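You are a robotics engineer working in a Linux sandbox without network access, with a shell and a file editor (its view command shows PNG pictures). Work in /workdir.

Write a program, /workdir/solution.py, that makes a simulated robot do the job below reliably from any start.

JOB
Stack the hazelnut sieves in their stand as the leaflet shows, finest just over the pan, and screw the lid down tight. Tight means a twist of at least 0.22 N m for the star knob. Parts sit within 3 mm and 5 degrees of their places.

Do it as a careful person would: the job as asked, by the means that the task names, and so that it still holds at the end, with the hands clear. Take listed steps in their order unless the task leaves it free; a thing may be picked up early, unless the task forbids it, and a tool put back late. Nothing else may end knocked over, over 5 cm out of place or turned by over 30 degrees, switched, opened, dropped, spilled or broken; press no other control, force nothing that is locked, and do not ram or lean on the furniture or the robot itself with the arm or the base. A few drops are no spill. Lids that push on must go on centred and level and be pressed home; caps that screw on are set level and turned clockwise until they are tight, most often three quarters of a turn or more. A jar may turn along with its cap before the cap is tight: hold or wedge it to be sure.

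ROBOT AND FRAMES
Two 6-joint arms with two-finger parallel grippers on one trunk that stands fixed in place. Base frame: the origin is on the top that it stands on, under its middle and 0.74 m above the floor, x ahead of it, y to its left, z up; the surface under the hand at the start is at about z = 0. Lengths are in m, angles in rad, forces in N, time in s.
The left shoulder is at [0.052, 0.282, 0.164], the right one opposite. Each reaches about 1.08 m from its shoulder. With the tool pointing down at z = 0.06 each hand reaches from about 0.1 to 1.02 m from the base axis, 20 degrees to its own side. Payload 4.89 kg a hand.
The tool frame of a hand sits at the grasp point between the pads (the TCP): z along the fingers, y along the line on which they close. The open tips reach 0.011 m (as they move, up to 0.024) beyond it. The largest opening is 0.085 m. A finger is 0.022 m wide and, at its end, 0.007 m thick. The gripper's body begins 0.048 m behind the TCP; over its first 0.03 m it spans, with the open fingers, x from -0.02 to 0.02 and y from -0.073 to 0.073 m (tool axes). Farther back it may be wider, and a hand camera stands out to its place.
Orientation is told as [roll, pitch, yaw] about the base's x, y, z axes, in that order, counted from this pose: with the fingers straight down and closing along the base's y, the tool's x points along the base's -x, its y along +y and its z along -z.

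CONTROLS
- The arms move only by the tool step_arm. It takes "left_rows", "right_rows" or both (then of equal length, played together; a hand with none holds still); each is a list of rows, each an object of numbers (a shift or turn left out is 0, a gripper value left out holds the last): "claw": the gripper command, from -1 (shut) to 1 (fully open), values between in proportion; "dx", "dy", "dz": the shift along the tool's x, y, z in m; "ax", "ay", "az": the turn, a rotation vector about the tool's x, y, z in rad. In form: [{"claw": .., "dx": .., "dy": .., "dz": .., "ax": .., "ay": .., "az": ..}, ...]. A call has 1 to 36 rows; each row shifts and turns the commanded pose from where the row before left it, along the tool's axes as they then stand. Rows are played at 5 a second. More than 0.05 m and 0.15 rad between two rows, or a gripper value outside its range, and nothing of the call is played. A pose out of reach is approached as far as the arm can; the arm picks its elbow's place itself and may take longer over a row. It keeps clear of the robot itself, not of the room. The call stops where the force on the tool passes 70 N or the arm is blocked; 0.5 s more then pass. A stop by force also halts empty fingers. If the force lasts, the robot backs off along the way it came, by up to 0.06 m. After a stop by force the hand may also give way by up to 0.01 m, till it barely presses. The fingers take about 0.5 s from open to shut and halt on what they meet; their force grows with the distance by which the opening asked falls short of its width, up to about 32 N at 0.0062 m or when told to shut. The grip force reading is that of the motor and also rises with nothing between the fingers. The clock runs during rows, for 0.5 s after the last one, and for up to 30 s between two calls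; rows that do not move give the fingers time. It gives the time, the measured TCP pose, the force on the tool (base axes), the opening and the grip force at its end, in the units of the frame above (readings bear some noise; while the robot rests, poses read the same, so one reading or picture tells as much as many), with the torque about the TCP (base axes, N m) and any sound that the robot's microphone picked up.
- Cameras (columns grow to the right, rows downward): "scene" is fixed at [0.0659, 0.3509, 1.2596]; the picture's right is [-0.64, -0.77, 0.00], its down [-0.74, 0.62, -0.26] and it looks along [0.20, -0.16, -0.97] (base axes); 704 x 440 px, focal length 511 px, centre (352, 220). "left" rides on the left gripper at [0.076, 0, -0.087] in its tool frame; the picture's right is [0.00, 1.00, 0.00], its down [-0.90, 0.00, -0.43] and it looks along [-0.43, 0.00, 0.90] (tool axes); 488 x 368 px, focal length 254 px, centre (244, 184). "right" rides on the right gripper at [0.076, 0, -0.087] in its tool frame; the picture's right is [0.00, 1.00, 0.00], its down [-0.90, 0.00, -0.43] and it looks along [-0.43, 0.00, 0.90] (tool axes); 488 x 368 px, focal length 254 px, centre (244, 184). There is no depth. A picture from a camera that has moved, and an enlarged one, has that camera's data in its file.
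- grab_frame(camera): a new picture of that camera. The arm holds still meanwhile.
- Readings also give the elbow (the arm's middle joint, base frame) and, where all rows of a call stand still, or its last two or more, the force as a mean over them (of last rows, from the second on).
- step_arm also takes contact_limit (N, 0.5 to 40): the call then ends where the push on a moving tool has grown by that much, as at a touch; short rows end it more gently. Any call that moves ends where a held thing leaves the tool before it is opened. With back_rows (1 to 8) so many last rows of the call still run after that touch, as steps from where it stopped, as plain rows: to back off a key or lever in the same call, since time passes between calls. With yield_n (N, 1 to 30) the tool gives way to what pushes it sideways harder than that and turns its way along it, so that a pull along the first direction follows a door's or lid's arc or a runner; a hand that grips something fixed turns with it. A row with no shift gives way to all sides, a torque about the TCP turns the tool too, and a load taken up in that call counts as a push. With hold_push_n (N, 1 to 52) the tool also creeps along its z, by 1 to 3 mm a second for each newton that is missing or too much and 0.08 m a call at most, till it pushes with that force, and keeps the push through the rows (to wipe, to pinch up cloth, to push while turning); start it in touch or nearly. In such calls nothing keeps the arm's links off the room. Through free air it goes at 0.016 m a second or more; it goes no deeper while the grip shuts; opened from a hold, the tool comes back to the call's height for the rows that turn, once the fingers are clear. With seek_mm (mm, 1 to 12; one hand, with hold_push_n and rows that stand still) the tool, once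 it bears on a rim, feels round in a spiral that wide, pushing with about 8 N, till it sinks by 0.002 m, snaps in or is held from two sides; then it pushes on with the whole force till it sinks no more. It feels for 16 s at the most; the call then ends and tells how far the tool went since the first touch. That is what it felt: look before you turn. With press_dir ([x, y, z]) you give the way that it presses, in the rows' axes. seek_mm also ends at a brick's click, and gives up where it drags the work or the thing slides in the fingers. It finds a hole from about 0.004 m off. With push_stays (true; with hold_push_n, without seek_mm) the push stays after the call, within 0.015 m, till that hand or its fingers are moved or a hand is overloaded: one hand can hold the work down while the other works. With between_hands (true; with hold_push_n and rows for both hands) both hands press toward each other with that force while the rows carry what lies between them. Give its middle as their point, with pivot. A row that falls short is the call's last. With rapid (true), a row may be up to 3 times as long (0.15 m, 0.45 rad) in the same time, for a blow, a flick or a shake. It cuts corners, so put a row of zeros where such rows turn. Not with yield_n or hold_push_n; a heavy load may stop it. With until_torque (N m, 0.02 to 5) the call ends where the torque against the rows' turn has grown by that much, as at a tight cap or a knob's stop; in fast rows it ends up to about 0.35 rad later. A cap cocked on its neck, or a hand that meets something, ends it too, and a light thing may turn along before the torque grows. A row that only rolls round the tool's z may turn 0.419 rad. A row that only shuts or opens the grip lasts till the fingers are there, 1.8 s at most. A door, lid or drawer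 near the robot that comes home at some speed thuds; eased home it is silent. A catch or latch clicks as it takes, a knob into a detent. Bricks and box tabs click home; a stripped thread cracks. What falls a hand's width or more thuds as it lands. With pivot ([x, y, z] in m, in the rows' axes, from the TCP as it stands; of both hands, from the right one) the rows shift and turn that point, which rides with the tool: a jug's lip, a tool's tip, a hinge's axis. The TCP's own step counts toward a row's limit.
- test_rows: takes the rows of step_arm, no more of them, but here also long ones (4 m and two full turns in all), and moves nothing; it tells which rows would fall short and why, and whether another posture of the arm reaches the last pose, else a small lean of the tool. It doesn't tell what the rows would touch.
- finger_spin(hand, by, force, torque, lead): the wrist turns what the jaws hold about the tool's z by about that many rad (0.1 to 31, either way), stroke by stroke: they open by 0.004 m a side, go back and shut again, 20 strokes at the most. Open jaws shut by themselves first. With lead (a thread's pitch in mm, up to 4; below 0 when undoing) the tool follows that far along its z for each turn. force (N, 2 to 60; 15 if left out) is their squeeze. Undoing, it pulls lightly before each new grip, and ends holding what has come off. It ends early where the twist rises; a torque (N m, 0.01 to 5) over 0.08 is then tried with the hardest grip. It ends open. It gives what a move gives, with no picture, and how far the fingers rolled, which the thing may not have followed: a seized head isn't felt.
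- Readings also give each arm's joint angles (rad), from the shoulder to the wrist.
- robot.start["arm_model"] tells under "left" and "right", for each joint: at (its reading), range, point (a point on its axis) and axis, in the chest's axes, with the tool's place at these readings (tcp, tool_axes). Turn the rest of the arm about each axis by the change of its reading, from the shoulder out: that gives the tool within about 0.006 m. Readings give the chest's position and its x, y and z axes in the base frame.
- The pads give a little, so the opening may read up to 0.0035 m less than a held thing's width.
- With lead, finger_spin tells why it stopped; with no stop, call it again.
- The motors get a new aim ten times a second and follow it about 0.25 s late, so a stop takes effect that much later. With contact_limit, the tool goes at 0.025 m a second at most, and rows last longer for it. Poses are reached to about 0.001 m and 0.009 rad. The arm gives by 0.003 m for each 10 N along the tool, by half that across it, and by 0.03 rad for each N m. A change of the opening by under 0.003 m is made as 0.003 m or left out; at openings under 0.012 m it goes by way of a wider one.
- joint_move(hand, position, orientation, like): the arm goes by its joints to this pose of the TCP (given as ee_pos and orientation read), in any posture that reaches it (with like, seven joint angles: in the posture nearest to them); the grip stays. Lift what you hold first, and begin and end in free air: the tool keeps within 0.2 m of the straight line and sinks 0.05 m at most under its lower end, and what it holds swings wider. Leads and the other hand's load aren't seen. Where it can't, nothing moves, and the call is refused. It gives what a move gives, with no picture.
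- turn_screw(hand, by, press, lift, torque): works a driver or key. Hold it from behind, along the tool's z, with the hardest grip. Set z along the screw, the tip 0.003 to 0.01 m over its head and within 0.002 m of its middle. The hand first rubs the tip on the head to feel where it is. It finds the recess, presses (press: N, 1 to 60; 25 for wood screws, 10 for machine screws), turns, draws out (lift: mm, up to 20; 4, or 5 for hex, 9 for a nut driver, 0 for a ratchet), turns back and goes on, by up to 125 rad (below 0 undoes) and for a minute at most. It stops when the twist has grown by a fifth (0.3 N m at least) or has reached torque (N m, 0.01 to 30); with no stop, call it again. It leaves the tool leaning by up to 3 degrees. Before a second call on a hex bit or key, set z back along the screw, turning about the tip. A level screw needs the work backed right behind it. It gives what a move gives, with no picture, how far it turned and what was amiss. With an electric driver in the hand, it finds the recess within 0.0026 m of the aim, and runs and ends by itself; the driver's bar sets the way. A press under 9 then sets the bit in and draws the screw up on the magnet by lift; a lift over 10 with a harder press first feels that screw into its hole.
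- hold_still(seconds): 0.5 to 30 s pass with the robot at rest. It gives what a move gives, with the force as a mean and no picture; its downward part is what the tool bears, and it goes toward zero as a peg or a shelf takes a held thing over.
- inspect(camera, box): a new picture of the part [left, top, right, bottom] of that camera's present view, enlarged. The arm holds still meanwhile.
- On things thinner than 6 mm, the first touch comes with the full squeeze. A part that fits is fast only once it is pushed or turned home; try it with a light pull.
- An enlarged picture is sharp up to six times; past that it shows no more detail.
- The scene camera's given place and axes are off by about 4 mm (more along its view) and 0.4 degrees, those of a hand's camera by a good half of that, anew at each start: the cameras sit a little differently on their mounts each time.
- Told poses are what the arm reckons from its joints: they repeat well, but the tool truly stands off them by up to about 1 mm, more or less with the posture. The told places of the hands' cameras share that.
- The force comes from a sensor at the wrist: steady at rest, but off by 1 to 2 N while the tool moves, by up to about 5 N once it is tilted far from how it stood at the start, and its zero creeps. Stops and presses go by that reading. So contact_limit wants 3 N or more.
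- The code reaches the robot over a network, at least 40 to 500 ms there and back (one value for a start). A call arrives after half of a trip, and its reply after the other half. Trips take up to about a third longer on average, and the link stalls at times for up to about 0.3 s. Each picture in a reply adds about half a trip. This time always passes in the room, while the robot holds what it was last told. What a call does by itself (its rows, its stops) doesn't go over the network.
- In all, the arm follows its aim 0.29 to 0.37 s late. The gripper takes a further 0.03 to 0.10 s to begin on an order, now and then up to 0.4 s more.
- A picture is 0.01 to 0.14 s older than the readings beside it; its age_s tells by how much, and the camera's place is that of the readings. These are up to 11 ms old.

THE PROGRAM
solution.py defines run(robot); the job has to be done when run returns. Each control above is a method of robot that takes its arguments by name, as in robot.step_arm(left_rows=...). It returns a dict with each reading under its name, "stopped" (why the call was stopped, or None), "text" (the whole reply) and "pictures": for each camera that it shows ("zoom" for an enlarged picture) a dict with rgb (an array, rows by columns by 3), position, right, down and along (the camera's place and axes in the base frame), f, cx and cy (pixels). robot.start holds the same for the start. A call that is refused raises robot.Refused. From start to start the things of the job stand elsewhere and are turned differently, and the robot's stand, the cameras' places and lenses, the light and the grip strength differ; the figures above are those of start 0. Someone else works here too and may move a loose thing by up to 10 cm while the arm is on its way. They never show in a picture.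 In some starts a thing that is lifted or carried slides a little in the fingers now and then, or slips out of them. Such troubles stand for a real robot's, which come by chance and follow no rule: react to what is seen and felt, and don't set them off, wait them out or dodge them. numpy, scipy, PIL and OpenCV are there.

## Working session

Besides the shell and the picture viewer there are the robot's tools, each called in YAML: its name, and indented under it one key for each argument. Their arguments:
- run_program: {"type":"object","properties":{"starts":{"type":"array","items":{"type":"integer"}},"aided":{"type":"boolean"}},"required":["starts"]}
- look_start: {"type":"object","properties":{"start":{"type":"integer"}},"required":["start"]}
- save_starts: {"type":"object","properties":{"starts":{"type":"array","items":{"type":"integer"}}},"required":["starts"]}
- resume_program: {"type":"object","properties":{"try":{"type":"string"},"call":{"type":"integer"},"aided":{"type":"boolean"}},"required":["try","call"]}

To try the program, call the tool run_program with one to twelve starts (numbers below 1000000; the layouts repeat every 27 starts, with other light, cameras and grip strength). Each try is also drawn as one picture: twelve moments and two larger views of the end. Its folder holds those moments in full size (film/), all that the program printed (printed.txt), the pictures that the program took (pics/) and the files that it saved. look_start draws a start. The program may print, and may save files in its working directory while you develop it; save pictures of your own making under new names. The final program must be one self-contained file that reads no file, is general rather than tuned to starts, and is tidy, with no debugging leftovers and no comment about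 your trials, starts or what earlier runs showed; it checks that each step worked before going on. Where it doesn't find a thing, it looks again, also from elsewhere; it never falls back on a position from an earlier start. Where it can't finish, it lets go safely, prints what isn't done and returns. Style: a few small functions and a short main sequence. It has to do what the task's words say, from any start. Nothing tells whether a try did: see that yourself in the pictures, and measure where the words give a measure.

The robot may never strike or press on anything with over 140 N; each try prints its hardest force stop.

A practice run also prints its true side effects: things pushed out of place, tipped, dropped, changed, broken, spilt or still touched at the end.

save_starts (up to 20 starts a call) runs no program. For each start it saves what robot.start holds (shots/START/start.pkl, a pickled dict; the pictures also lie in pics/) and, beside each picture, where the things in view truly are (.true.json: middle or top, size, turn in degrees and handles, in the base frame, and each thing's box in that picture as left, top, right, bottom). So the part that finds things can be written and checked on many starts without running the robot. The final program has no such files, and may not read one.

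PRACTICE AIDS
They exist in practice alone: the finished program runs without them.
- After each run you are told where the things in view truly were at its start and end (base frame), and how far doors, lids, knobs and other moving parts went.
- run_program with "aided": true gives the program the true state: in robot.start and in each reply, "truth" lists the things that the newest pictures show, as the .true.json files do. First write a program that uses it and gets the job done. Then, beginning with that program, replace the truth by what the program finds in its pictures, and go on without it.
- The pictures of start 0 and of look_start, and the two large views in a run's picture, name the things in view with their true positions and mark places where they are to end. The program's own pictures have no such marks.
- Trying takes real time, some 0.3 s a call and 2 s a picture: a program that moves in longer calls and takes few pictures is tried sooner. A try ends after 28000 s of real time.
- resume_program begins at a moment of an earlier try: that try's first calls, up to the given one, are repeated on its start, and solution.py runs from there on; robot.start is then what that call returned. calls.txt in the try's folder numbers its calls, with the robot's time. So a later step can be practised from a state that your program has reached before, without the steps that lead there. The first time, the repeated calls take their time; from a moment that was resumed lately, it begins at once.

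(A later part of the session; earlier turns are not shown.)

```bash
cd /workdir; cat src/00_head.py src/10_geometry.py src/20_parts.py src/30_vision.py
```

```text
"""Stacks the hazelnut sieves in their stand and screws the lid down with the two star knobs."""
import itertools

import cv2
import numpy as np
from scipy.optimize import differential_evolution, least_squares
from scipy.spatial.transform import Rotation

TURN = 2 * np.pi


class Trouble(Exception):
    """A step that did not work out."""


# ---------------------------------------------------------------- geometry
# A pose is [x, y, z, roll, pitch, yaw]. A hand's frame has its origin at the TCP, y along the
# jaws and z up the gripper; a part's frame has its origin in the middle of its foot.

def pose(x=0., y=0., z=0., roll=0., pitch=0., yaw=0.):
    return np.array([x, y, z, roll, pitch, yaw], float)


def axes(at):
    return Rotation.from_euler('xyz', at[..., 3:]).as_matrix()


def carry(at, points):
    """Points given in the frame of a pose (or of each of several poses), in the outer frame."""
    return np.asarray(points, float) @ np.swapaxes(axes(at), -1, -2) + at[..., None, :3]


def wrapped(angle):
    return (angle + np.pi) % TURN - np.pi


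def unwound(at, yaw):
    """The same pose, with its yaw as near to the given one as whole turns bring it."""
    return np.r_[at[:5], yaw + wrapped(at[5] - yaw)]


def chain(a, b):
    angles = Rotation.from_matrix(axes(a) @ axes(b)).as_euler('xyz')
    return unwound(np.r_[carry(a, [b[:3]])[0], angles], a[5] + b[5])


def inverse(a):
    angles = Rotation.from_matrix(axes(a).T).as_euler('xyz')
    return unwound(np.r_[-a[:3] @ axes(a), angles], -a[5])


def raised(at, height):
    return at + pose(z=height)


def backed(at, length):
    """The pose (or each of several) moved along its own z."""
    return np.concatenate([at[..., :3] + length * axes(at)[..., 2], at[..., 3:]], -1)


def tilt(at):
    return np.arccos(np.clip(axes(at)[2, 2], -1, 1))


def apart(a, b):
    return np.hypot(a[0] - b[0], a[1] - b[1])


def distance(poses, at):
    """How unlike poses are, with 0.1 m counted as much as a radian."""
    return np.linalg.norm((poses - at) * (10, 10, 10, 1, 1, 1), axis=-1)


def between(waypoints, step=0.045, turn=0.14):
    """Poses along the straight legs between waypoints, at most one step apart."""
    poses = [waypoints[0]]
    for a, b in zip(waypoints, waypoints[1:]):
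        count = max(np.linalg.norm(b[:3] - a[:3]) / step, np.linalg.norm(b[3:] - a[3:]) / turn)
        poses += list(np.linspace(a, b, int(count) + 2)[1:])
    return np.array(poses)


def circle(radius, z=0., count=72):
    angles = np.arange(count) * TURN / count
    return np.c_[radius * np.cos(angles), radius * np.sin(angles), np.full(count, z)]


def rectangle(half_x, half_y, z):
    corners = [pose(a * half_x, b * half_y, z) for a, b in ((1, 1), (-1, 1), (-1, -1), (1, -1), (1, 1))]
    return between(corners, step=0.005)[:-1, :3]


# ---------------------------------------------------------------- the parts

RINGS = ('pan', 'red', 'yellow', 'green', 'blue')    # the leaflet's order, from the bottom up
LOOSE = RINGS[1:] + ('lid', 'pan', 'knob')           # from the easiest to tell to the hardest
PLATE_TOP, NESTING, ROD_OFFSET, ROD_TOP = 0.030, 0.032, 0.078, 0.224
RODS = (ROD_OFFSET, -ROD_OFFSET)
LID_SEAT = PLATE_TOP + len(RINGS) * NESTING
KNOB_SEAT = LID_SEAT + 0.016
THREAD_START, THREAD_PITCH = KNOB_SEAT + 0.0075, 0.00125
TIGHT = 0.35                                         # N m; the job asks for at least 0.22


class Shape:
    """A kind of part: its bulk as discs (x, y, radius), its sharp edges as loops, the tubes (radii
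    and heights) that may hide them, and where (radius, height) the pads take it."""

    def __init__(self, discs, height, loops, tubes, symmetry, grip=(0., 0.), width=0., opening=0.):
        self.discs, self.height, self.tubes, self.symmetry = np.array(discs), height, tubes, symmetry
        self.grip, self.width, self.opening = grip, width, opening
        self.points = np.concatenate(loops)
        self.runs = np.concatenate([np.roll(loop, -1, 0) - np.roll(loop, 1, 0) for loop in loops])

    def middle(self, at):
        return pose(*backed(at, self.height / 2)[:3])

    def resting(self, at):
        """That pose, at the height at which the part just touches the bench."""
        return raised(at, -carry(at, self.points)[:, 2].min())

    def edges(self, eye):
        """The points on its edges that show to an eye, followed by points just ahead of those."""
        ways = (eye - self.points) / np.linalg.norm(eye - self.points, axis=1, keepdims=True)
        x, y, z = (self.points + np.arange(0.002, 0.13, 0.001)[:, None, None] * ways).T
        shown = ~np.any([(np.hypot(x, y) > inner) & (np.hypot(x, y) < outer) & (z > bottom) & (z < top)
                         for inner, outer, bottom, top in self.tubes], (0, 2))
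        return np.r_[self.points[shown], (self.points + 0.05 * self.runs)[shown]]


def star(z):
    lobes = 0.0154 + 0.0012 * np.cos(np.arange(48) * 6 * TURN / 48)
    return circle(1., count=48) * lobes[:, None] + (0, 0, z)


RING = Shape([(0, 0, 0.06)], 0.04,
             [circle(0.06, 0.0395), circle(0.0575, 0.0403), circle(0.06, 0.008, 48),
              circle(0.057, 0.01, 36), circle(0.054, 0.0095, 36), circle(0.054, 0.0035, 48)],
             tubes=[(0.058, 0.0598, 0.008, 0.039)], symmetry=0, grip=(0.0585, 0.023), width=0.004, opening=0.03)
LID = Shape([(0, 0, 0.06), (0, 0.075, 0.02), (0, -0.075, 0.02)], 0.038,
            [circle(0.0598, 0.0105), rectangle(0.013, 0.0918, 0.016), circle(0.012, 0.0375, 16)]
            + [circle(0.0047, 0.016, 16) + (0, y, 0) for y in RODS],
            tubes=[(0., 0.0115, 0.016, 0.037)], symmetry=2, grip=(0., 0.031), width=0.024, opening=0.05)
KNOB = Shape([(0, 0, 0.017)], 0.02,
             [star(0.02), star(0.008), circle(0.004, 0.02, 32), circle(0.009, 0., 48), circle(0.004, 0., 24)],
             tubes=[(0., 0.015, 0.0082, 0.0198), (0., 0.0088, 0.0002, 0.009)],
             symmetry=6, grip=(0., 0.015), width=0.03, opening=0.055)
STAND = Shape([(x, y, 0.036) for x in (-0.042, 0, 0.042) for y in (-0.07, -0.024, 0.024, 0.07)]
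              + [(0, -0.105, 0.018), (0, 0.105, 0.018)], 0.038,
              [circle(0.0568, 0.038, 120), circle(0.064, 0.038, 120), rectangle(0.0705, 0.0993, 0.029)],
              tubes=[(0.0575, 0.0635, PLATE_TOP, 0.0375)], symmetry=2)
SHAPES = dict(dict.fromkeys(RINGS, RING), lid=LID, knob=KNOB, stand=STAND)


# ---------------------------------------------------------------- seeing

CELL = 0.004
GRID = np.mgrid[-0.08:0.95:CELL, -0.95:1.05:CELL].transpose(1, 2, 0)


def above(value, limit, width=0.1):
    return np.clip(0.5 + (value - limit) / width, 0, 1)


def colour_layers(rgb):
    """How much each pixel looks like each material, judged against the wood of the bench."""
    red, green, blue = np.log(cv2.GaussianBlur(rgb, (0, 0), 0.6) + 8).transpose(2, 0, 1)
    warm, sallow = red - green, green - blue
    wood = (warm > 0.1) & (warm < 0.4) & (sallow > 0.18) & (sallow < 0.6) & (green > 3.9)
    if wood.any():
        warm, sallow = warm - np.median(warm[wood]), sallow - np.median(sallow[wood])
    layers = {'red': above(warm, 0.22),
              'yellow': above(sallow, 0.22) * above(warm, -0.15),
              'green': above(-warm, 0.3) * above(sallow, -0.2),
              'blue': above(-sallow, 0.45, 0.06) * above(-warm, 0.22)}
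    plain = 1 - np.max(list(layers.values()), 0)
    wooden = above(warm + sallow, -0.26)
    shade = np.log(cv2.medianBlur(rgb[..., 1].astype(np.uint8), 51) + 8.) - green
    dark = plain * np.maximum(above(shade, 0.45), (1 - wooden) * above(shade, -0.1)).astype(np.float32)
    return dict(layers, bench=plain * wooden, lit=plain * wooden * (1 - dark), grey=plain * (1 - wooden),
                plain=plain, dark=dark)


def edge_layers(rgb):
    """The structure tensor (xx, 2xy, yy) of the picture at twice its size."""
    large = cv2.resize(cv2.GaussianBlur(rgb, (0, 0), 0.7), None, fx=2, fy=2,
                       interpolation=cv2.INTER_CUBIC)
    level = cv2.GaussianBlur(large.mean(2), (0, 0), 16)[..., None] + 20
    dy, dx = np.gradient(large, axis=(0, 1)) / level
    return np.dstack([(dx * dx).sum(2), 2 * (dx * dy).sum(2), (dy * dy).sum(2)])


def sample(layer, spots):
    return cv2.remap(layer, spots.astype(np.float32), None, cv2.INTER_LINEAR)


class Picture:
    """A picture of a hand's camera. `mount` is how far that camera sits off its told place."""

    def __init__(self, shot, hand, opening, mount):
        rgb = shot['rgb'].astype(np.float32)
        self.mount, self.place = mount, np.array(shot['position'])
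        self.axes = np.array([shot['right'], shot['down'], shot['along']]).T
        self.focus, self.middle = shot['f'], np.array([shot['cx'], shot['cy']]) - 0.5
        self.colours, self.edges = colour_layers(rgb), edge_layers(rgb)
        self.free = np.ones(rgb.shape[:2], np.float32)    # 0 where something hides the room
        jaw = opening / 2
        finger = (-0.013, 0.013), (jaw - 0.001, jaw + 0.017), (jaw / 4 - 0.025, 0.04)
        link = (-0.02, 0.02), (jaw, jaw + 0.04), (0.024, 0.05)
        palm = (-0.03, 0.02), (0., 0.08), (0.058, 0.06)
        for box, side in itertools.product((finger, link, palm), (1, -1)):
            self.hide(hand, box[0], side * np.array(box[1]), box[2])

    def hide(self, frame, *box):
        """Leaves out what lies behind a box, given by its spans along the frame's axes."""
        corners = self.pixels(carry(frame, list(itertools.product(*box))))
        cv2.fillConvexPoly(self.free, cv2.convexHull(corners.round().astype(np.int32)), 0)

    def pixels(self, points, mount=None):
        seen = carry(self.mount if mount is None else mount, (points - self.place) @ self.axes)
        return self.middle + self.focus * seen[..., :2] / np.maximum(seen[..., 2:], 1e-3)

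    def from_above(self, z):
        """The colour layers laid out on GRID at height z, and where the picture shows that plane."""
        spots = self.pixels(np.dstack([GRID, np.full(GRID.shape[:2], z)]))
        seen = sample(self.free, spots)
        return {colour: seen * sample(layer, spots) for colour, layer in self.colours.items()}, seen

    def on_edges(self, outlines):
        """For each piece of these outlines: the contrast across it, how true to its course
        the edge there runs (0 to 1), and whether it is in view."""
        spots, ahead = np.split(self.pixels(outlines), 2, axis=1)
        tx, ty = (ahead - spots).transpose(2, 0, 1)
        xx, xy, yy = sample(self.edges, 2 * spots + 0.5).transpose(2, 0, 1)
        across = abs(xx * ty * ty - xy * tx * ty + yy * tx * tx) / (tx * tx + ty * ty + 1e-9)
        return np.sqrt(across), across / (xx + yy + 1e-9), sample(self.free, spots)


def marks(name, yaw):
    """What a part looks like from above: areas, each with the colour that it should have."""
    u, v = np.mgrid[-36:37, -36:37] * CELL
    x, y = abs(u * np.cos(yaw) + v * np.sin(yaw)), abs(v * np.cos(yaw) - u * np.sin(yaw))
    r = np.hypot(u, v)

    def band(inner, outer):
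        return (r >= inner) & (r < outer)

    if name == 'knob':
        return [('dark', band(0, 0.013)), ('lit', band(0.024, 0.03))]
    if name == 'pan':
        return [('grey', band(0, 0.04)), ('grey', band(0.05, 0.058)), ('bench', band(0.066, 0.076))]
    if name == 'lid':
        return [('grey', band(0, 0.056)), ('grey', (x < 0.01) & (y > 0.066) & (y < 0.088)),
                ('bench', band(0.067, 0.078) & (x > 0.024))]
    if name == 'stand':
        edge = np.maximum(x - 0.07, y - 0.098)
        return [('grey', edge < -0.02), ('grey', (edge > -0.014) & (edge < -0.003)),
                ('bench', (edge > 0.006) & (edge < 0.022))]
    return [(name, band(0.052, 0.062)), ('plain', band(0, 0.025))]


def likeness(layers, seen, areas):
    """For each cell of GRID: the least share of its colour that any of the areas has there."""
    shares = []
    for colour, area in areas:
        kernel = (area / area.sum()).astype(np.float32)
        found, shown = (cv2.filter2D(layer, -1, kernel, borderType=cv2.BORDER_CONSTANT)
                        for layer in (layers[colour], seen))
        shares.append(found / np.maximum(shown, 0.6 if colour == 'lit' else 0.85))
    return np.min(shares, 0)


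def sightings(picture, name):
    """Where the picture seems to show that part standing on the bench, as (likeness, pose)."""
    layers, seen = picture.from_above({'lid': 0.014, 'knob': 0.014, 'stand': 0.028}.get(name, 0.036))
    yaws = np.arange(-6, 6) * np.pi / 12 if SHAPES[name].symmetry == 2 else [0.]
    maps = np.array([likeness(layers, seen, marks(name, yaw)) for yaw in yaws])
    best, found = maps.max(0), []
    while best.max() > (0.45 if name in RINGS[1:] else 0.6):
        cell = np.unravel_index(best.argmax(), best.shape)
        found.append((best[cell], pose(*GRID[cell], yaw=yaws[maps[:, cell[0], cell[1]].argmax()])))
        best[np.linalg.norm(GRID - GRID[cell], axis=2) < 1.5 * SHAPES[name].discs[0, 2]] = 0
    return found


def fit(picture, name, guess, play, pivot=None):
    """The pose near the guess at which the part's edges lie best on those of the picture, and the
    share of them that it shows. `play` is how far it may be shifted and turned about the pivot."""
    pivot = SHAPES[name].middle(guess) if pivot is None else pivot
    local = chain(inverse(pivot), guess)
    shown = SHAPES[name].edges(carry(inverse(guess), [picture.place])[0])
    edges, free = carry(local, shown), play > 0

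    def changes(values):
        full = np.zeros((values.shape[1], 6))
        full[:, free] = values.T * play[free]
        return full

    def misfit(values):
        contrast, true, seen = picture.on_edges(carry(pivot, carry(changes(values), edges)))
        step = seen * contrast * true ** 2
        return 0.04 * abs(values).sum(0) - (step / (step + 0.05)).mean(1)

    best = differential_evolution(misfit, [(-1, 1)] * free.sum(), strategy='rand1bin', popsize=20,
                                  mutation=(0.3, 0.8), recombination=0.9, maxiter=200, tol=0.001,
                                  polish=False, vectorized=True, updating='deferred', seed=1)
    found = chain(chain(pivot, changes(best.x[:, None])[0]), local)
    contrast, true, seen = picture.on_edges(carry(found, shown)[None])
    return found, (seen * contrast * true ** 8 > 0.02).sum() / max(seen.sum(), 0.4 * seen.size)


def calibrate(pictures, stands):
    """The camera's mount and the stand's pose that explain where each picture shows the stand."""
    points = STAND.points[::8]
    spots = [picture.pixels(carry(stand, points)) for picture, stand in zip(pictures, stands)]

    def misfit(values):
        stand = carry(pose(*values[6:8], yaw=values[8]), points)
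        errors = [picture.pixels(stand, values[:6]) - seen for picture, seen in zip(pictures, spots)]
        return np.r_[np.ravel(errors), values[:3] / 0.002, values[3:6] / 0.004]

    values = least_squares(misfit, np.r_[np.zeros(6), stands[0][[0, 1, 5]]]).x
    return values[:6], pose(*values[6:8], yaw=values[8])
```

```bash
cd /workdir; cat src/40_arm.py src/50_cell.py src/60_survey.py
```

```text
# ---------------------------------------------------------------- the arms

TO_TOOL = (-1, 1, -1)    # from the axes of a hand's frame to those that the robot's rows use


def beads(*links):
    """Balls [x, y, z, radius] strung along links given as (starts, ends, radius, count)."""
    strings = []
    for starts, ends, radius, count in links:
        centres = np.linspace(starts, ends, count, axis=1)
        strings.append(np.dstack([centres, np.full(centres.shape[:2], radius)]))
    return np.concatenate(strings, 1)


def gap(these, those):
    """The least distance between two sets of balls, for each pose."""
    spans = np.linalg.norm(these[:, :, None, :3] - those[:, None, :, :3], axis=-1)
    return (spans - these[:, :, None, 3] - those[:, None, :, 3]).min((1, 2))


def rows_along(poses):
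    """The rows of step_arm that lead a hand from each pose to the next."""
    rows = []
    for start, end in zip(poses, poses[1:]):
        shift = chain(inverse(start), end)
        values = np.r_[shift[:3] * TO_TOOL, Rotation.from_matrix(axes(shift)).as_rotvec() * TO_TOOL]
        rows.append(dict(zip(('dx', 'dy', 'dz', 'ax', 'ay', 'az'), values.tolist())))
    return rows


def claw(opening):
    return float(np.clip(2 * opening / 0.085 - 1, -1, 1))


class Arm:
    """One arm: where it is, what it holds, and the calls that move it."""

    def __init__(self, robot, name):
        self.robot, self.name, self.side = robot, name, 1 if name == 'left' else -1
        self.shoulder = np.add(robot.start['chest position'], robot.start['arm_model'][name]['point'][0])
        self.mount = pose()    # how far the camera sits off its told place
        self.stand = None      # the stand's pose as this hand measures it
        self.load = None       # the name of what it holds
        self.gripped = None    # the pose of that in the hand's frame when it was gripped
        self.held = None       # the same as it was last seen
        self.bias = 0.         # how much too high the camera saw it while it still stood on the bench
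        self.origin = None     # the hand's pose when it took it
        self.read(robot.start)

    def read(self, reply):
        joints = reply[f'{self.name}_joint angles']
        told = np.r_[reply[f'{self.name}_ee_pos'], reply[f'{self.name}_orientation']]
        self.aim = self.pose = unwound(told, self.side * (joints[6] - joints[0]))
        self.opening = reply[f'{self.name}_opening']
        return reply

    def call(self, control, **arguments):
        try:
            reply = self.read(control(**arguments))
        except self.robot.Refused as refusal:
            raise Trouble(f'the {self.name} arm refused: {refusal}') from refusal
        if self.load and self.opening < SHAPES[self.load].width / 3:
            self.load = None
            raise Trouble('it has slipped out of the fingers')
        return reply

    def play(self, rows, **options):
        return self.call(self.robot.step_arm, **{f'{self.name}_rows': rows}, **options)

    def reaches(self, *waypoints):
        """Whether the robot could take this hand through the waypoints. Nothing moves."""
        rows = rows_along(between([self.aim, *waypoints], step=1., turn=0.5))
        try:
            reply = self.robot.test_rows(**{f'{self.name}_rows': rows})
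        except self.robot.Refused:
            return False
        return f'{self.name} hand would fall short' not in reply

    def move(self, *waypoints, step=0.045, opening=None, **options):
        """Goes through the waypoints. Returns why the move was stopped, or None."""
        poses = between([self.aim, *waypoints], step)
        rows = rows_along(poses)
        if opening is not None:
            rows[0]['claw'] = claw(opening)
        for first in range(0, len(rows), 36):
            stopped = self.play(rows[first:first + 36], **options)['stopped']
            if stopped:
                return stopped
        miss = self.pose - poses[-1]
        if np.linalg.norm(miss[:3]) > 0.008 or np.linalg.norm(miss[3:]) > 0.04:
            return 'it fell short'
        self.aim = poses[-1] + 0.3 * miss    # the motors keep their aim, not the pose that was reached
        return None

    def go(self, *waypoints, **options):
        stopped = self.move(*waypoints, **options)
        if stopped:
            raise Trouble(f'the {self.name} arm did not arrive: {stopped}')

    def grip(self, opening):
        aim = self.aim
        self.play([{'claw': claw(opening)}])
        self.aim = aim

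    def feel_in(self):
        """Pushes lightly straight down, feeling round till what it holds sinks onto its peg."""
        down = -axes(self.pose)[2] * TO_TOOL
        self.play([{'dz': 0.}] * 8, hold_push_n=6, seek_mm=3, press_dir=down.tolist())

    def look(self):
        shot = self.robot.grab_frame(camera=self.name)['pictures'][self.name]
        return Picture(shot, self.pose, self.opening, self.mount)

    def heading(self, poses):
        out = poses[:, :3] + 0.242 * axes(poses)[:, :, 2] - self.shoulder
        span = np.hypot(out[:, 0], out[:, 1])
        return np.arctan2(out[:, 1], out[:, 0]) + self.side * np.arcsin(np.minimum(0.134 / span, 1)), span

    def limbs(self, poses, opening, loaded=True):
        """For each pose of the hand: trunk, forearm, wrist and tip as balls, and the reach to spare."""
        heading, span = self.heading(poses)
        up, ahead = axes(poses)[:, :, 2], np.c_[np.cos(heading), np.sin(heading), 0 * heading]
        inward, shoulder = self.side * np.cross(ahead, (0, 0, 1)), self.shoulder + 0 * ahead
        across = self.side * np.cross(up, inward)
        neck = poses[:, :3] + 0.242 * up
        bend = neck - 0.1 * across / np.linalg.norm(across, axis=1, keepdims=True)
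        forward, rise = ((bend - shoulder) * ahead).sum(1), bend[:, 2] - self.shoulder[2]
        reach = np.hypot(forward, rise)
        slope = np.arctan2(rise, forward) + np.arccos(np.minimum((0.027 + reach ** 2) / (0.85 * reach), 1))
        elbow = shoulder + 0.425 * (ahead * np.cos(slope)[:, None] + np.outer(np.sin(slope), (0, 0, 1)))
        trunk = beads((shoulder - (0, 0, 0.16), shoulder + (0, 0, 0.02), 0.064, 6),
                      (shoulder + 0.04 * inward, shoulder + 0.158 * inward, 0.06, 4),
                      (shoulder + 0.138 * inward, elbow + 0.138 * inward, 0.05, 10))
        forearm = beads((elbow + 0.027 * inward, elbow + 0.147 * inward, 0.055, 4),
                        (elbow, bend - 0.127 * inward, 0.04, 10))
        wrist = beads((bend - 0.147 * inward, bend, 0.04, 5), (1.3 * bend - 0.3 * neck, neck, 0.04, 4),
                      (neck + 0.035 * up, poses[:, :3] + 0.085 * up, 0.04, 7))
        tip = [(-0.076, 0, 0.097, 0.028)]
        for side in (1, -1):
            tip += [(0, side * (opening / 2 + 0.002), z, 0.012) for z in (-0.01, 0.005, 0.02)]
            tip += [(0, side * (opening / 4 + 0.03), 0.055, 0.022)]
        if self.load and loaded:
            for x, y, radius in SHAPES[self.load].discs:
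                rim = circle(max(radius - 0.015, 0), 0.015, 12 if radius > 0.02 else 1) + (x, y, 0)
                tip += [(*point, 0.02) for point in carry(self.held, rim)]
        tip = np.array(tip)
        tip = np.dstack([carry(poses, tip[:, :3]), np.tile(tip[:, 3], (len(poses), 1))])
        spare = np.min([0.82 - reach, span - 0.145, 0.2 * (3.0 - abs(poses[:, 5] - heading))], 0)
        return trunk, forearm, wrist, tip, spare


# ---------------------------------------------------------------- the workplace

TRAVEL = 0.30       # height at which a hand carries things over the rods
HOVER = 0.07        # height over a grip from which a hand takes its last look
ROOMY = 0.03        # clearance beyond which more is of no use
NARROW = 0.004      # clearance that is too little
MAST = beads((np.array([[0., 0., 0.]]), np.array([[0., 0., 0.05]]), 0.055, 2),
             (np.array([[-0.1, 0., 0.085]]), np.array([[0.05, 0., 0.085]]), 0.035, 6),
             (np.array([[0.02, 0., 0.1]]), np.array([[-0.2, 0., 0.9]]), 0.03, 24))


def crowding(clearance):
    """What it costs to pass that near to something."""
    return (np.maximum(ROOMY - clearance, 0) / 0.01) ** 2 + 100 * (clearance < NARROW)


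class Cell:
    """The robot and what is known of the things around it."""

    def __init__(self, robot):
        self.robot, self.arms = robot, [Arm(robot, 'left'), Arm(robot, 'right')]
        self.stand = None
        self.stack_top = PLATE_TOP
        self.missing = dict(dict.fromkeys(LOOSE, 1), knob=2)    # how many of each are not yet in place
        self.loose = {name: [] for name in LOOSE}               # where those were last seen
        self.doubted = []                                       # where a hand came away empty
        self.leaflet = np.empty((0, 4))
        self.walls = None                                       # ahead, right and left
        self.choice, self.shunned = pose(), []                  # hand poses: the last, and those that failed

    def other(self, arm):
        return self.arms[arm is self.arms[0]]

    def posts(self, spared=None):
        """All that stands on the bench but the spared thing, as upright cylinders [x, y, radius, top]."""
        posts = list(self.leaflet)
        things = [(name, at) for name in LOOSE for at in self.loose[name] if at is not spared]
        if self.stand is not None:
            rods = carry(self.stand, [(0, y, 0) for y in RODS])
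            posts += [(x, y, 0.004, ROD_TOP) for x, y, _ in rods]
            if self.stand is not spared:
                things.append(('stand', self.stand))
                posts.append((*self.stand[:2], 0.061, self.stack_top))
        for name, at in things:
            discs = SHAPES[name].discs
            centres = carry(at, discs * (1, 1, 0))
            posts += [(x, y, r, z + SHAPES[name].height) for (x, y, z), r in zip(centres, discs[:, 2])]
        return np.array(posts).reshape(-1, 4)

    def clearance(self, arm, poses, opening=0.085, loaded=True, spared=None, other_at=None):
        """For each pose of that hand: how near the arm and its load come to anything."""
        trunk, forearm, wrist, tip, spare = arm.limbs(poses, opening, loaded)
        other = self.other(arm)
        other_at = other.pose if other_at is None else other_at
        others = np.concatenate([*other.limbs(other_at[None], other.opening)[:4], MAST], 1)
        links = np.concatenate([trunk[:, 6:], forearm, wrist], 1)
        balls = np.concatenate([links, tip], 1)
        gaps = [spare, gap(wrist, trunk) - 0.04, gap(tip, trunk) - 0.018, gap(links, others) - 0.04,
                gap(tip, others) - 0.018, (balls[..., 2] - balls[..., 3])[:, :links.shape[1] + 1].min(1)]
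        posts = self.posts(spared)
        if len(posts):
            beside = np.linalg.norm(balls[:, :, None, :2] - posts[:, :2], axis=-1) - posts[:, 2]
            over = np.maximum(balls[:, :, None, 2] - posts[:, 3], 0)
            gaps.append((np.hypot(np.maximum(beside, 0), over) - balls[:, :, None, 3]).min((1, 2)))
        if self.walls is not None:
            x, y, _, radius = balls.transpose(2, 0, 1)
            ahead, right, left = self.walls
            gaps.append((np.min([ahead - x, y - right, left - y], 0) - radius).min(1))
        return np.min(gaps, 0)

    def route(self, arm, goal, opening, *onward):
        """Waypoints to the goal, straight or up, across and down, that keep best clear of
        everything and from which the arm also gets on to the onward poses; or None."""
        def lifted(at, height, out):
            away = (at[:2] - arm.shoulder[:2]) / apart(at, arm.shoulder)
            return np.r_[at[:2] + out * away, max(at[2], height), at[3:]]

        opening, routes, rated = max(arm.opening, opening or 0), [[goal]], []
        if self.clearance(arm, goal[None], opening)[0] < 0:
            return None
        outs = sorted(itertools.product((0, 0.1, 0.2), repeat=2), key=sum)
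        for (first, last), height, bow in itertools.product(outs, (TRAVEL, TRAVEL + 0.08), (0, 0.12, -0.12)):
            start, end = lifted(arm.aim, height, first), lifted(goal, height, last)
            routes.append([start, lifted((start + end) / 2, height, bow), end, goal])
        for route in routes:
            room = self.clearance(arm, between([arm.aim, *route], 0.02), opening)
            if room.min() > ROOMY and arm.reaches(*route, *onward):
                return route
            if room.min() > min(NARROW, room[0] - 0.002):
                rated.append((crowding(room).sum() + 0.1 * len(room), route))
        best = [route for _, route in sorted(rated, key=lambda option: option[0])[:4]]
        return next((route for route in best if arm.reaches(*route, *onward)), None)

    def travel(self, arm, goal, opening=None):
        route = self.route(arm, goal, opening)
        if route is None:
            raise Trouble(f'no clear way for the {arm.name} arm')
        arm.go(*route, opening=opening)

    def parking(self, arm):
        return pose(0.42, self.stand[1] + arm.side * 0.42, 0.42)

    def park(self, arm):
        if np.linalg.norm((arm.pose - self.parking(arm))[:3]) > 0.02:
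            self.travel(arm, self.parking(arm))

    def approach(self, arms, options, lead_in, opening, spared=None):
        """Of (cost, pose) options for a hand, picks one that leaves room and is within reach, and
        brings the hand to lead_in(pose). Returns the arm and the pose."""
        rated = []
        for arm in arms:
            costs, poses = map(np.array, zip(*options))
            swing = wrapped(poses[:, 5] - arm.heading(poses)[0])
            poses[:, 5] = arm.heading(poses)[0] + swing
            room = np.min([self.clearance(arm, these, opening, False, spared, self.parking(self.other(arm)))
                           for these in (poses, lead_in(poses))], 0)
            costs += crowding(room) + 0.2 * abs(swing) + 0.2 * distance(poses, arm.pose)
            costs += 6 * np.maximum(-arm.side * poses[:, 1], 0)
            costs += sum(4 * (distance(poses, failed) < 0.6) for failed in self.shunned)
            rated += [(costs[i], arm, poses[i]) for i in np.argsort(costs)[:12] if room[i] > NARROW]
        for _, arm, self.choice in sorted(rated, key=lambda option: option[0]):
            self.park(self.other(arm))
            route = self.route(arm, lead_in(self.choice), opening, self.choice)
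            if route:
                arm.go(*route, opening=None if arm.load else opening)
                return arm, self.choice
        raise Trouble('no hand has room to get there')


# ---------------------------------------------------------------- finding things

# From where each hand looks at its own side and at the middle, as (x, y, outward roll), round by round.
VIEWS = (((0.5, 0.27, 0.12), (0.4, 0.06, 0)),
         ((0.56, 0.3, 0.4), (0.32, 0.12, 0)),
         ((0.38, 0.28, 0.35), (0.47, 0.06, 0)))


def has_room(cell, name, at):
    """Whether a part could stand there: on the bench, clear of the robot and of what is known."""
    posts = [(*arm.shoulder[:2], 0.075, 1) for arm in cell.arms] + [(0, 0, 0.06, 1), *cell.posts()]
    x, y, radius, _ = np.array(posts).T
    ahead, right, left = cell.walls
    gaps = np.r_[np.hypot(x - at[0], y - at[1]) - radius, ahead - at[0], at[1] - right, left - at[1]]
    return gaps.min() > 0.6 * SHAPES[name].discs[0, 2]


def note_parts(cell, pictures):
    """Notes afresh where the pictures show the parts that are not yet in place, and returns
    whether all of them are beyond doubt."""
    for picture in pictures:
        picture.hide(cell.stand, (-0.073, 0.073), (-0.102, 0.102), (0, PLATE_TOP))
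        if not cell.missing['lid']:
            picture.hide(cell.stand, (-0.018, 0.018), (-0.097, 0.097), (LID_SEAT, ROD_TOP + 0.01))
    cell.loose, sure = {name: [] for name in LOOSE}, 0
    for name in (name for name in LOOSE if cell.missing[name]):
        found = [sighting for picture in pictures for sighting in sightings(picture, name)]
        rated = []
        for own, at in found:
            votes = sum(like ** 6 for like, near in found if apart(near, at) < 0.02)
            doubts = sum(apart(spot, at) < 0.02 for spot in cell.doubted)
            rated.append((votes * 0.1 ** doubts, own, at))
        for votes, _, at in sorted(rated, key=lambda option: option[:2], reverse=True):
            if len(cell.loose[name]) < cell.missing[name] and has_room(cell, name, at):
                cell.loose[name].append(at)
                sure += votes > (0.8 if name == 'knob' else 0.05)
    return sure == sum(cell.missing.values())


def note_fixtures(cell, pictures):
    """Notes the stand, the bench's ends (which may be walls) and the leaflet that stands on it."""
    found = [(*sighting, picture) for picture in pictures for sighting in sightings(picture, 'stand')]
    if not found:
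        raise Trouble('the stand is not in sight')
    _, at, picture = max(found, key=lambda sighting: sighting[0])
    cell.stand = fit(picture, 'stand', at, pose(0.015, 0.015, yaw=0.25))[0]
    wood = np.max([picture.from_above(0)[0]['lit'] for picture in pictures], 0) > 0.5
    wood = cv2.morphologyEx(wood.astype(np.uint8), cv2.MORPH_OPEN, np.ones((5, 5), np.uint8))
    _, labels, stats, _ = cv2.connectedComponentsWithStats(wood)
    bench = labels == 1 + stats[1:, cv2.CC_STAT_AREA].argmax()
    xs, ys = GRID[bench.sum(1) > 40, 0, 0], GRID[0, bench.sum(0) > 40, 1]
    cell.walls = xs.max() + 0.005, ys.min() - 0.005, ys.max() + 0.005
    x, y = GRID.transpose(2, 0, 1)
    covered = ~bench & (x > 0.2) & (x < xs.max()) & (y > ys.min()) & (y < ys.max())
    large = cv2.morphologyEx(covered.astype(np.uint8), cv2.MORPH_OPEN, np.ones((31, 61), np.uint8))
    spots = GRID[::8, ::8][large[::8, ::8] > 0]
    cell.leaflet = np.array([(x, y, 0.02, min(0.27, 0.07 + 1.4 * (x - spots[:, 0].min())))
                             for x, y in spots]).reshape(-1, 4)


def survey(cell, outer, inner):
    """Pictures of the bench from above: from each hand one at its own side and one near the middle."""
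    def visit(arm, x, y, roll):
        route = cell.route(arm, pose(x, arm.side * y, 0.5, arm.side * roll, 0.44), 0.085)
        if route:
            arm.go(*route, opening=0.085)

    pictures = []
    for spot in (outer, inner):
        for arm in cell.arms:
            visit(arm, *spot)
            pictures.append(arm.look())
            if spot is inner:
                visit(arm, *outer)
    return pictures


def search(cell):
    """Looks over the bench, and again from elsewhere if need be. Returns whether all that is
    missing from the stand has been found."""
    pictures = []
    for outer, inner in VIEWS:
        pictures += survey(cell, outer, inner)
        if cell.stand is None:
            note_fixtures(cell, pictures)
        if note_parts(cell, pictures):
            return True
    return False


def measure_stand(cell, arm):
    """Looks at the stand from all sides, which also tells how this hand's camera is mounted."""
    cell.park(cell.other(arm))
    views = [pose(-0.02, 0, TRAVEL), pose(-0.0585, 0, 0.13, yaw=np.pi / 2), pose(-0.0585, 0, 0.13, yaw=-np.pi / 2),
             pose(0.02, 0, TRAVEL, yaw=-arm.side * 2.7)]
    pictures, stands = [], []
    for view in views:
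        cell.travel(arm, chain(cell.stand, view), opening=0.03)
        picture = arm.look()
        stand, quality = fit(picture, 'stand', cell.stand, pose(0.012, 0.012, 0.008, yaw=0.05))
        if quality > 0.4:
            pictures.append(picture)
            stands.append(stand)
    if len(pictures) < 3:
        raise Trouble(f'the {arm.name} camera does not show the stand well')
    arm.mount, arm.stand = calibrate(pictures, stands)
    cell.stand = arm.stand
```

```bash
cd /workdir; cat src/70_handling.py src/80_main.py; cat dev/log.py; cat dev/b.sh
```

```text
# ---------------------------------------------------------------- taking and placing

BITE = 0.013    # how far beyond the TCP the shut pads bite
GAP = 0.035     # height over its seat at which a part is lined up
FALLEN = 0.45   # tilt from which on a part has to be stood up again
YAWS = np.arange(24) * TURN / 24
LEANS = np.arange(-5, 6) * 0.2
NUDGES = 0.001 * np.array([(0, 0), (0, 0), (1.7, 0), (-1.7, 0), (1, 1.5), (-1, -1.5), (-1, 1.5), (1, -1.5)])


def examine(arm, name, guess, play, pivot=None):
    """The pose of the part as a new picture shows it; it has to be near the guess."""
    picture = arm.look()
    for wider in (1, 2):
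        found, share = fit(picture, name, guess, wider * play, pivot)
        if share > 0.4:
            return found
    raise Trouble('it is not where it was')


def fallen_knob(at, tip, yaw=0., twist=0.):
    turned = chain(pose(roll=tip, yaw=yaw), pose(yaw=twist))
    return KNOB.resting(turned + pose(*at[:2]) - KNOB.middle(turned))


def stances(shape, at):
    """Ways in which a part may lie near that pose, as (pose, play, handicap), the likeliest first."""
    spin = 3.4 / shape.symmetry if shape.symmetry else 0
    yield at, pose(0.03, 0.03, yaw=spin), 0
    yield at, pose(0.06, 0.06, yaw=spin), 0
    if shape is KNOB:
        yield fallen_knob(at, np.pi), pose(0.03, 0.03, yaw=spin), 0
        for angles in itertools.product((0.77, np.pi / 2), YAWS[::2], (0, TURN / 12)):
            yield fallen_knob(at, *angles), pose(0.012, 0.012, 0.002, 0.15, 0.15, 0.3), 0.1
    else:
        yield raised(at, 0.01), pose(0.025, 0.025, 0.012, 0.35, 0.35, spin / 4), 0.15


def identify(arm, name, at):
    """How the part lies, which may be askew after a fall, as a new picture shows it."""
    picture, best, best_share = arm.look(), None, 0.4
    for guess, play, handicap in stances(SHAPES[name], at):
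        found, share = fit(picture, name, guess, play)
        if share - handicap > best_share:
            best, best_share = found, share - handicap
        if best_share > 0.78:
            break
    if best is None:
        raise Trouble('it is not where it was')
    return best


def check_hold(arm):
    """Measures how the part sits in the fingers, since it may have slid, and returns its pose."""
    shape, up = SHAPES[arm.load], axes(arm.gripped)[:, 2]
    pivot = chain(arm.pose, pose(z=-BITE, pitch=np.arctan2(up[0], up[2])))
    sway = (0, 0.1) if shape is KNOB else (0.1, 0.2)
    play = pose(0.005, 0.003, 0.01, *sway, 0.05 * shape.symmetry)
    guess = raised(chain(arm.pose, arm.gripped), arm.bias)
    found = raised(examine(arm, arm.load, guess, play, pivot), -arm.bias)
    arm.held = chain(inverse(arm.pose), found)
    return found


def grips(shape, at):
    """Ways to take a part, as (cost, pose of the hand): best along its axis and square to it."""
    radius, height = shape.grip
    x, y, z = backed(at, height)[:3]
    up = axes(at)[:, 2]
    sloping = np.hypot(up[0], up[1]) > 0.1
    for yaw, lean, side in itertools.product(YAWS, LEANS, {radius, -radius}):
        hand = pose(x, y, max(z, height) + 0.004 * abs(np.sin(lean)), pitch=lean,
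                    yaw=yaw + (np.arctan2(up[1], up[0]) if sloping else at[5]))
        _, across, along = np.clip(up @ axes(hand), -1, 1)
        cost = 6 * np.arccos(along) + 15 * abs(across) + 2 * abs(np.sin(yaw * shape.symmetry / 2))
        yield cost, chain(hand, pose(0, side, BITE))


def hover(cell, shape, at):
    """Brings the hand that suits best over the part. Returns its arm and the pose to grip from."""
    return cell.approach(cell.arms, list(grips(shape, at)), lambda hand: backed(hand, HOVER),
                         shape.opening, spared=at)


def take(cell, name):
    """Picks up a part, looking again on the way in case it has been moved. Returns the arm."""
    if not cell.loose[name]:
        raise Trouble('it is not in sight')
    shape, at = SHAPES[name], cell.loose[name][0]
    cell.doubted.append(at)
    arm, hand = hover(cell, shape, at)
    at[:] = identify(arm, name, at)
    arm, hand = hover(cell, shape, at)
    arm.go(hand, step=0.005, contact_limit=8)
    if apart(at, examine(arm, name, at, pose(0.008, 0.008))) > 0.005:
        raise Trouble('it has moved')
    arm.grip(0)
    if arm.opening < shape.width / 2 or arm.opening > shape.width + 0.007:
        raise Trouble('the fingers missed it')
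    cell.doubted.pop()
    arm.load, arm.origin, arm.bias = name, hand, 0.
    arm.held = arm.gripped = chain(inverse(arm.pose), cell.loose[name].pop(0))
    arm.bias = check_hold(arm)[2] - at[2]
    arm.go(backed(hand, HOVER))
    return arm


def retreat(arm):
    """Draws the hand back the way it came: along itself from the bench, upward from the stand."""
    arm.go(backed(arm.aim, HOVER) if arm.pose[2] < 0.05 else raised(arm.aim, HOVER))


def let_go(arm):
    opening, arm.load = SHAPES[arm.load].opening, None
    arm.grip(opening)
    retreat(arm)


def lower(arm, hand):
    """Lowers the held part gently, with the hand to about that pose. Returns whether it has touched."""
    return bool(arm.move(raised(hand, 0.012), step=0.003, contact_limit=4)
                or arm.move(raised(hand, -0.01), step=0.001, contact_limit=3))


def stand_up(cell, arm):
    """Sets the held knob down on a free spot, as near to upright as the hand can turn it."""
    options = []
    for x, aside, lean, yaw in itertools.product((0.36, 0.46), (0.25, 0.35), LEANS, YAWS[::2]):
        knob = chain(pose(x, cell.stand[1] + arm.side * aside, pitch=lean, yaw=yaw), arm.held)
        options.append((8 * tilt(knob), chain(KNOB.resting(knob), inverse(arm.held))))
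    _, hand = cell.approach([arm], options, lambda hand: backed(hand, HOVER), KNOB.opening)
    lower(arm, hand)
    let_go(arm)
    cell.loose['knob'].insert(0, pose(*KNOB.middle(chain(hand, arm.held))[:2]))


def fetch(cell, name):
    """Takes a part the right way up. Returns the arm that holds it."""
    for _ in range(6):
        arm = take(cell, name)
        if name != 'knob' or tilt(chain(arm.origin, arm.held)) < FALLEN:
            check_hold(arm)
            return arm
        stand_up(cell, arm)
    raise Trouble('it does not stay upright')


def seated(shape, at, seat, slack=0.004):
    return apart(at, seat) < 0.004 and at[2] + shape.discs[0, 2] * tilt(at) < seat[2] + slack


def put(cell, arm, seat):
    """Lowers the held part by touch, and lets go only once it is down on the seat."""
    def over(height, nudge):
        return chain(seat + pose(*nudge, height), inverse(arm.held))

    shape, lift = SHAPES[arm.load], ROD_TOP + 0.04 - seat[2]
    yaws = YAWS[::12] if shape is LID else YAWS
    options = [(0., chain(seat + pose(yaw=yaw), inverse(arm.held))) for yaw in yaws]
    _, hand = cell.approach([arm], options, lambda hand: raised(hand, lift), shape.opening, cell.stand)
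    seat = chain(hand, arm.held)
    if lift > 0.1:
        check_hold(arm)
    for nudge in NUDGES:
        arm.go(over(GAP, nudge))
        check_hold(arm)
        arm.go(over(GAP, nudge))
        touched = lower(arm, over(0, nudge))
        if shape is KNOB:    # the rods bear a push; the loose stack does not
            arm.feel_in()
        if seated(shape, check_hold(arm), seat, slack=0.003) and touched:
            return let_go(arm)
    raise Trouble('it does not go down on its seat')


def recover(cell):
    """After a step has failed: the hands draw back, and put back what they still hold."""
    cell.shunned.append(cell.choice)
    for arm in cell.arms:
        if not arm.load:
            arm.grip(max(arm.opening, 0.02) + 0.01)
        if arm.pose[2] < 0.05:
            arm.move(backed(arm.pose, HOVER), step=0.005, contact_limit=20)
        elif apart(arm.pose, cell.stand) < 0.1 and arm.pose[2] < TRAVEL:
            arm.move(raised(arm.pose, TRAVEL - arm.pose[2]), step=0.005, contact_limit=20)
        if arm.load:
            cell.travel(arm, backed(arm.origin, HOVER))
            lower(arm, arm.origin)
            let_go(arm)


def in_place(cell, arm, name, place):
    """Whether that hand, which is over the stand, sees the part on its seat. A part that lies
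    there askew is noted as loose."""
    picture, shape, seat = arm.look(), SHAPES[name], chain(arm.stand, place)
    for wider in (1, 2.5):
        play = wider * pose(0.005, 0.005, 0.008, 0.08, 0.08, 0.1 * shape.symmetry)
        found, share = fit(picture, name, seat, play)
        if share > (0.54 if shape is KNOB else 0.64):
            if not seated(shape, found, seat):
                cell.loose[name].insert(0, found)
            return seated(shape, found, seat)
    return False


def bring(cell, name, place):
    arm = fetch(cell, name)
    put(cell, arm, chain(arm.stand, place))
    if not in_place(cell, arm, name, place):
        raise Trouble('it has not stayed on its seat')


def bring_again(cell, name, place):
    """Takes stock after a failed try. What is not on the bench may be in the stand after all."""
    recover(cell)
    if not search(cell):
        arm, _ = hover(cell, SHAPES[name], chain(cell.stand, place))
        if in_place(cell, arm, name, place):
            return
    bring(cell, name, place)


def install(cell, name, place):
    """Brings a part to its place in the stand, and starts afresh if it is moved or lost."""
    cell.stack_top = place[2]
    for attempt in [bring] + 7 * [bring_again]:
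        try:
            attempt(cell, name, place)
        except Trouble as trouble:
            print(f'Trouble with the {name}: {trouble}.')
        else:
            cell.missing[name] -= 1
            return
    raise Trouble(f'the {name} is not in its place')


# ---------------------------------------------------------------- screwing down

def spin(arm, rod, turned, angle):
    """Turns the knob on that rod on by the angle at most. Returns how far, and whether it is tight."""
    foot = max(THREAD_START - THREAD_PITCH * turned / TURN, KNOB_SEAT + 0.001)
    hand = chain(arm.stand, pose(0, rod, foot + KNOB.grip[1] + BITE))
    hand[5] = arm.heading(hand[None])[0][0]
    arm.go(raised(hand, 0.045), hand, opening=KNOB.opening)
    reply = arm.call(arm.robot.finger_spin, hand=arm.name, by=angle, force=15, torque=TIGHT,
                     lead=1000 * THREAD_PITCH)
    arm.grip(KNOB.opening)
    arm.go(raised(arm.aim, 0.045))
    return reply['fingers rolled'], 'twist' in (reply['stopped'] or '')


def screw_down(cell):
    """Runs the knobs down in turn, so that the lid stays level, till neither goes any further."""
    arm = min(cell.arms, key=lambda arm: apart(arm.pose, cell.stand))
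    cell.park(cell.other(arm))
    cell.travel(arm, raised(arm.stand, TRAVEL), opening=KNOB.opening)
    turned = dict.fromkeys(RODS, 0.)
    for _ in range(16):
        done = True
        for rod in RODS:
            rolled, tight = spin(arm, rod, turned[rod], float(np.clip(30 - turned[rod], 3, 15)))
            turned[rod] += rolled
            done = done and tight and rolled < 0.6
        if done:
            return
    raise Trouble('the knobs do not get tight')


def check_knobs(cell):
    for rod in RODS:
        place = pose(0, rod, KNOB_SEAT)
        arm, _ = hover(cell, KNOB, chain(cell.stand, raised(place, 0.01)))
        if not in_place(cell, arm, 'knob', place):
            raise Trouble('a knob is tight but does not seem to be down on the lid')


# ---------------------------------------------------------------- the job

def withdraw(cell):
    """Puts down whatever is still held and takes the hands away."""
    try:
        if any(cell.missing.values()):
            recover(cell)
        for arm in cell.arms:
            cell.park(arm)
    except Trouble as trouble:
        print(f'The hands may not be clear: {trouble}.')


def run(robot):
    cell = Cell(robot)
    try:
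        search(cell)
        for arm in cell.arms:
            measure_stand(cell, arm)
        for level, name in enumerate(RINGS + ('lid',)):
            install(cell, name, pose(z=PLATE_TOP + level * NESTING))
        for rod in RODS:
            install(cell, 'knob', pose(0, rod, THREAD_START))
        screw_down(cell)
        check_knobs(cell)
        print('The sieves are stacked and the lid is tight.')
    except Trouble as trouble:
        left_out = ', '.join(name for name, count in cell.missing.items() if count) or 'nothing'
        print(f'Not done: {trouble}. Not in the stand: {left_out}. The lid is not known to be tight.')
    if cell.stand is not None:
        withdraw(cell)


import warnings as _w; _w.simplefilter('ignore')
import builtins as _b, traceback as _tb, sys as _s, pickle as _pk
np.set_printoptions(precision=4,suppress=True,linewidth=200)
_f=open('log.txt','w'); _T=[0.]; _N=[1]; _fits=[]
def _log(*a): _b.print('%6.1f'%_T[0],*a,file=_f,flush=True)
def print(*a): _log('PRINT',*a); _b.print(*a)
_call=Arm.call
def _c(self,control,**k):
    z0=self.pose.copy(); ld=self.load
    try: r=_call(self,control,**k); _T[0]=r['time']
    except Trouble as e: _log('   LOST',ld,self.name,z0[:3],'->',self.pose[:3],len(list(k.values())[0]),e); raise
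    o={a:b for a,b in k.items() if not a.endswith('rows')}
    heard=[l for l in r['text'].split('\n') if 'heard' in l]
    if r['stopped'] or o or heard:
        _log('   ',self.name,{a:(np.round(b,2).tolist() if not isinstance(b,str) else b) for a,b in o.items()},'->',self.pose,'op %.4f'%self.opening,'F',np.round(r[self.name+'_contact_force'],1),(r['stopped'] or '')[:60],heard or '',r.get('fingers rolled',''))
    return r
Arm.call=_c
_look=Arm.look
def _l(self):
    p=_look(self); _N[0]+=1; p.n=_N[0]; p.hand=self.pose.copy(); p.opening=self.opening; p.arm=self.name; return p
Arm.look=_l
_fit=fit
def fit(picture,name,guess,play,pivot=None):
    f,q=_fit(picture,name,guess,play,pivot)
    who='<'.join([n for n in [_s._getframe(i).f_code.co_name for i in (1,2,3)] if n not in('examine','fit')][:2])
    _fits.append(dict(n=picture.n,name=name,guess=guess.copy(),play=play,pivot=pivot,found=f.copy(),q=q,hand=picture.hand,opening=picture.opening,mount=picture.mount,who=who))
    many='identify' in who and name=='knob' and play[3]>0
    if many: _fits.pop()
    if name!='stand' and not many: _log('  fit#%d'%picture.n,who,name,'q %.2f'%q,f,'d',np.round((f-guess)*1000,1),'op %.4f'%picture.opening)
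    return f,q
_np=note_parts
def note_parts(cell,pictures):
    r=_np(cell,pictures); _log('parts',r,{n:[a[[0,1,5]].round(3).tolist() for a in v] for n,v in cell.loose.items() if v}); return r
_ms=measure_stand
def measure_stand(cell,arm):
    _ms(cell,arm); _log('calib',arm.name,arm.mount,arm.stand[[0,1,5]])
_ch=Cell.approach
def _cho(self,*a,**k):
    arm,at=_ch(self,*a,**k); _log('approach',arm.name,at); return arm,at
Cell.approach=_cho
_re=Arm.reaches
def _rea(self,*w):
    ok=_re(self,*w)
    if not ok: _log('   unreachable',self.name,len(w),w[-1])
    return ok
Arm.reaches=_rea
_id=identify
def identify(arm,name,at):
    import time; t=time.process_time(); f=_id(arm,name,at); _log('identified',name,f,'tilt %.2f'%tilt(f),'%.1f s'%(time.process_time()-t))
    _fits.append(dict(_fits[-1],found=f.copy(),guess=at.copy(),who='identified')); return f
_run=run
def run(robot):
    try: _run(robot)
    except Exception: _log(_tb.format_exc()); _b.print('CRASH, see log')
    _log('END'); _pk.dump(_fits,open('fits.pkl','wb'))
cd /workdir; cat src/*.py dev/log.py > solution.py; python3 -m py_compile solution.py && echo built
```

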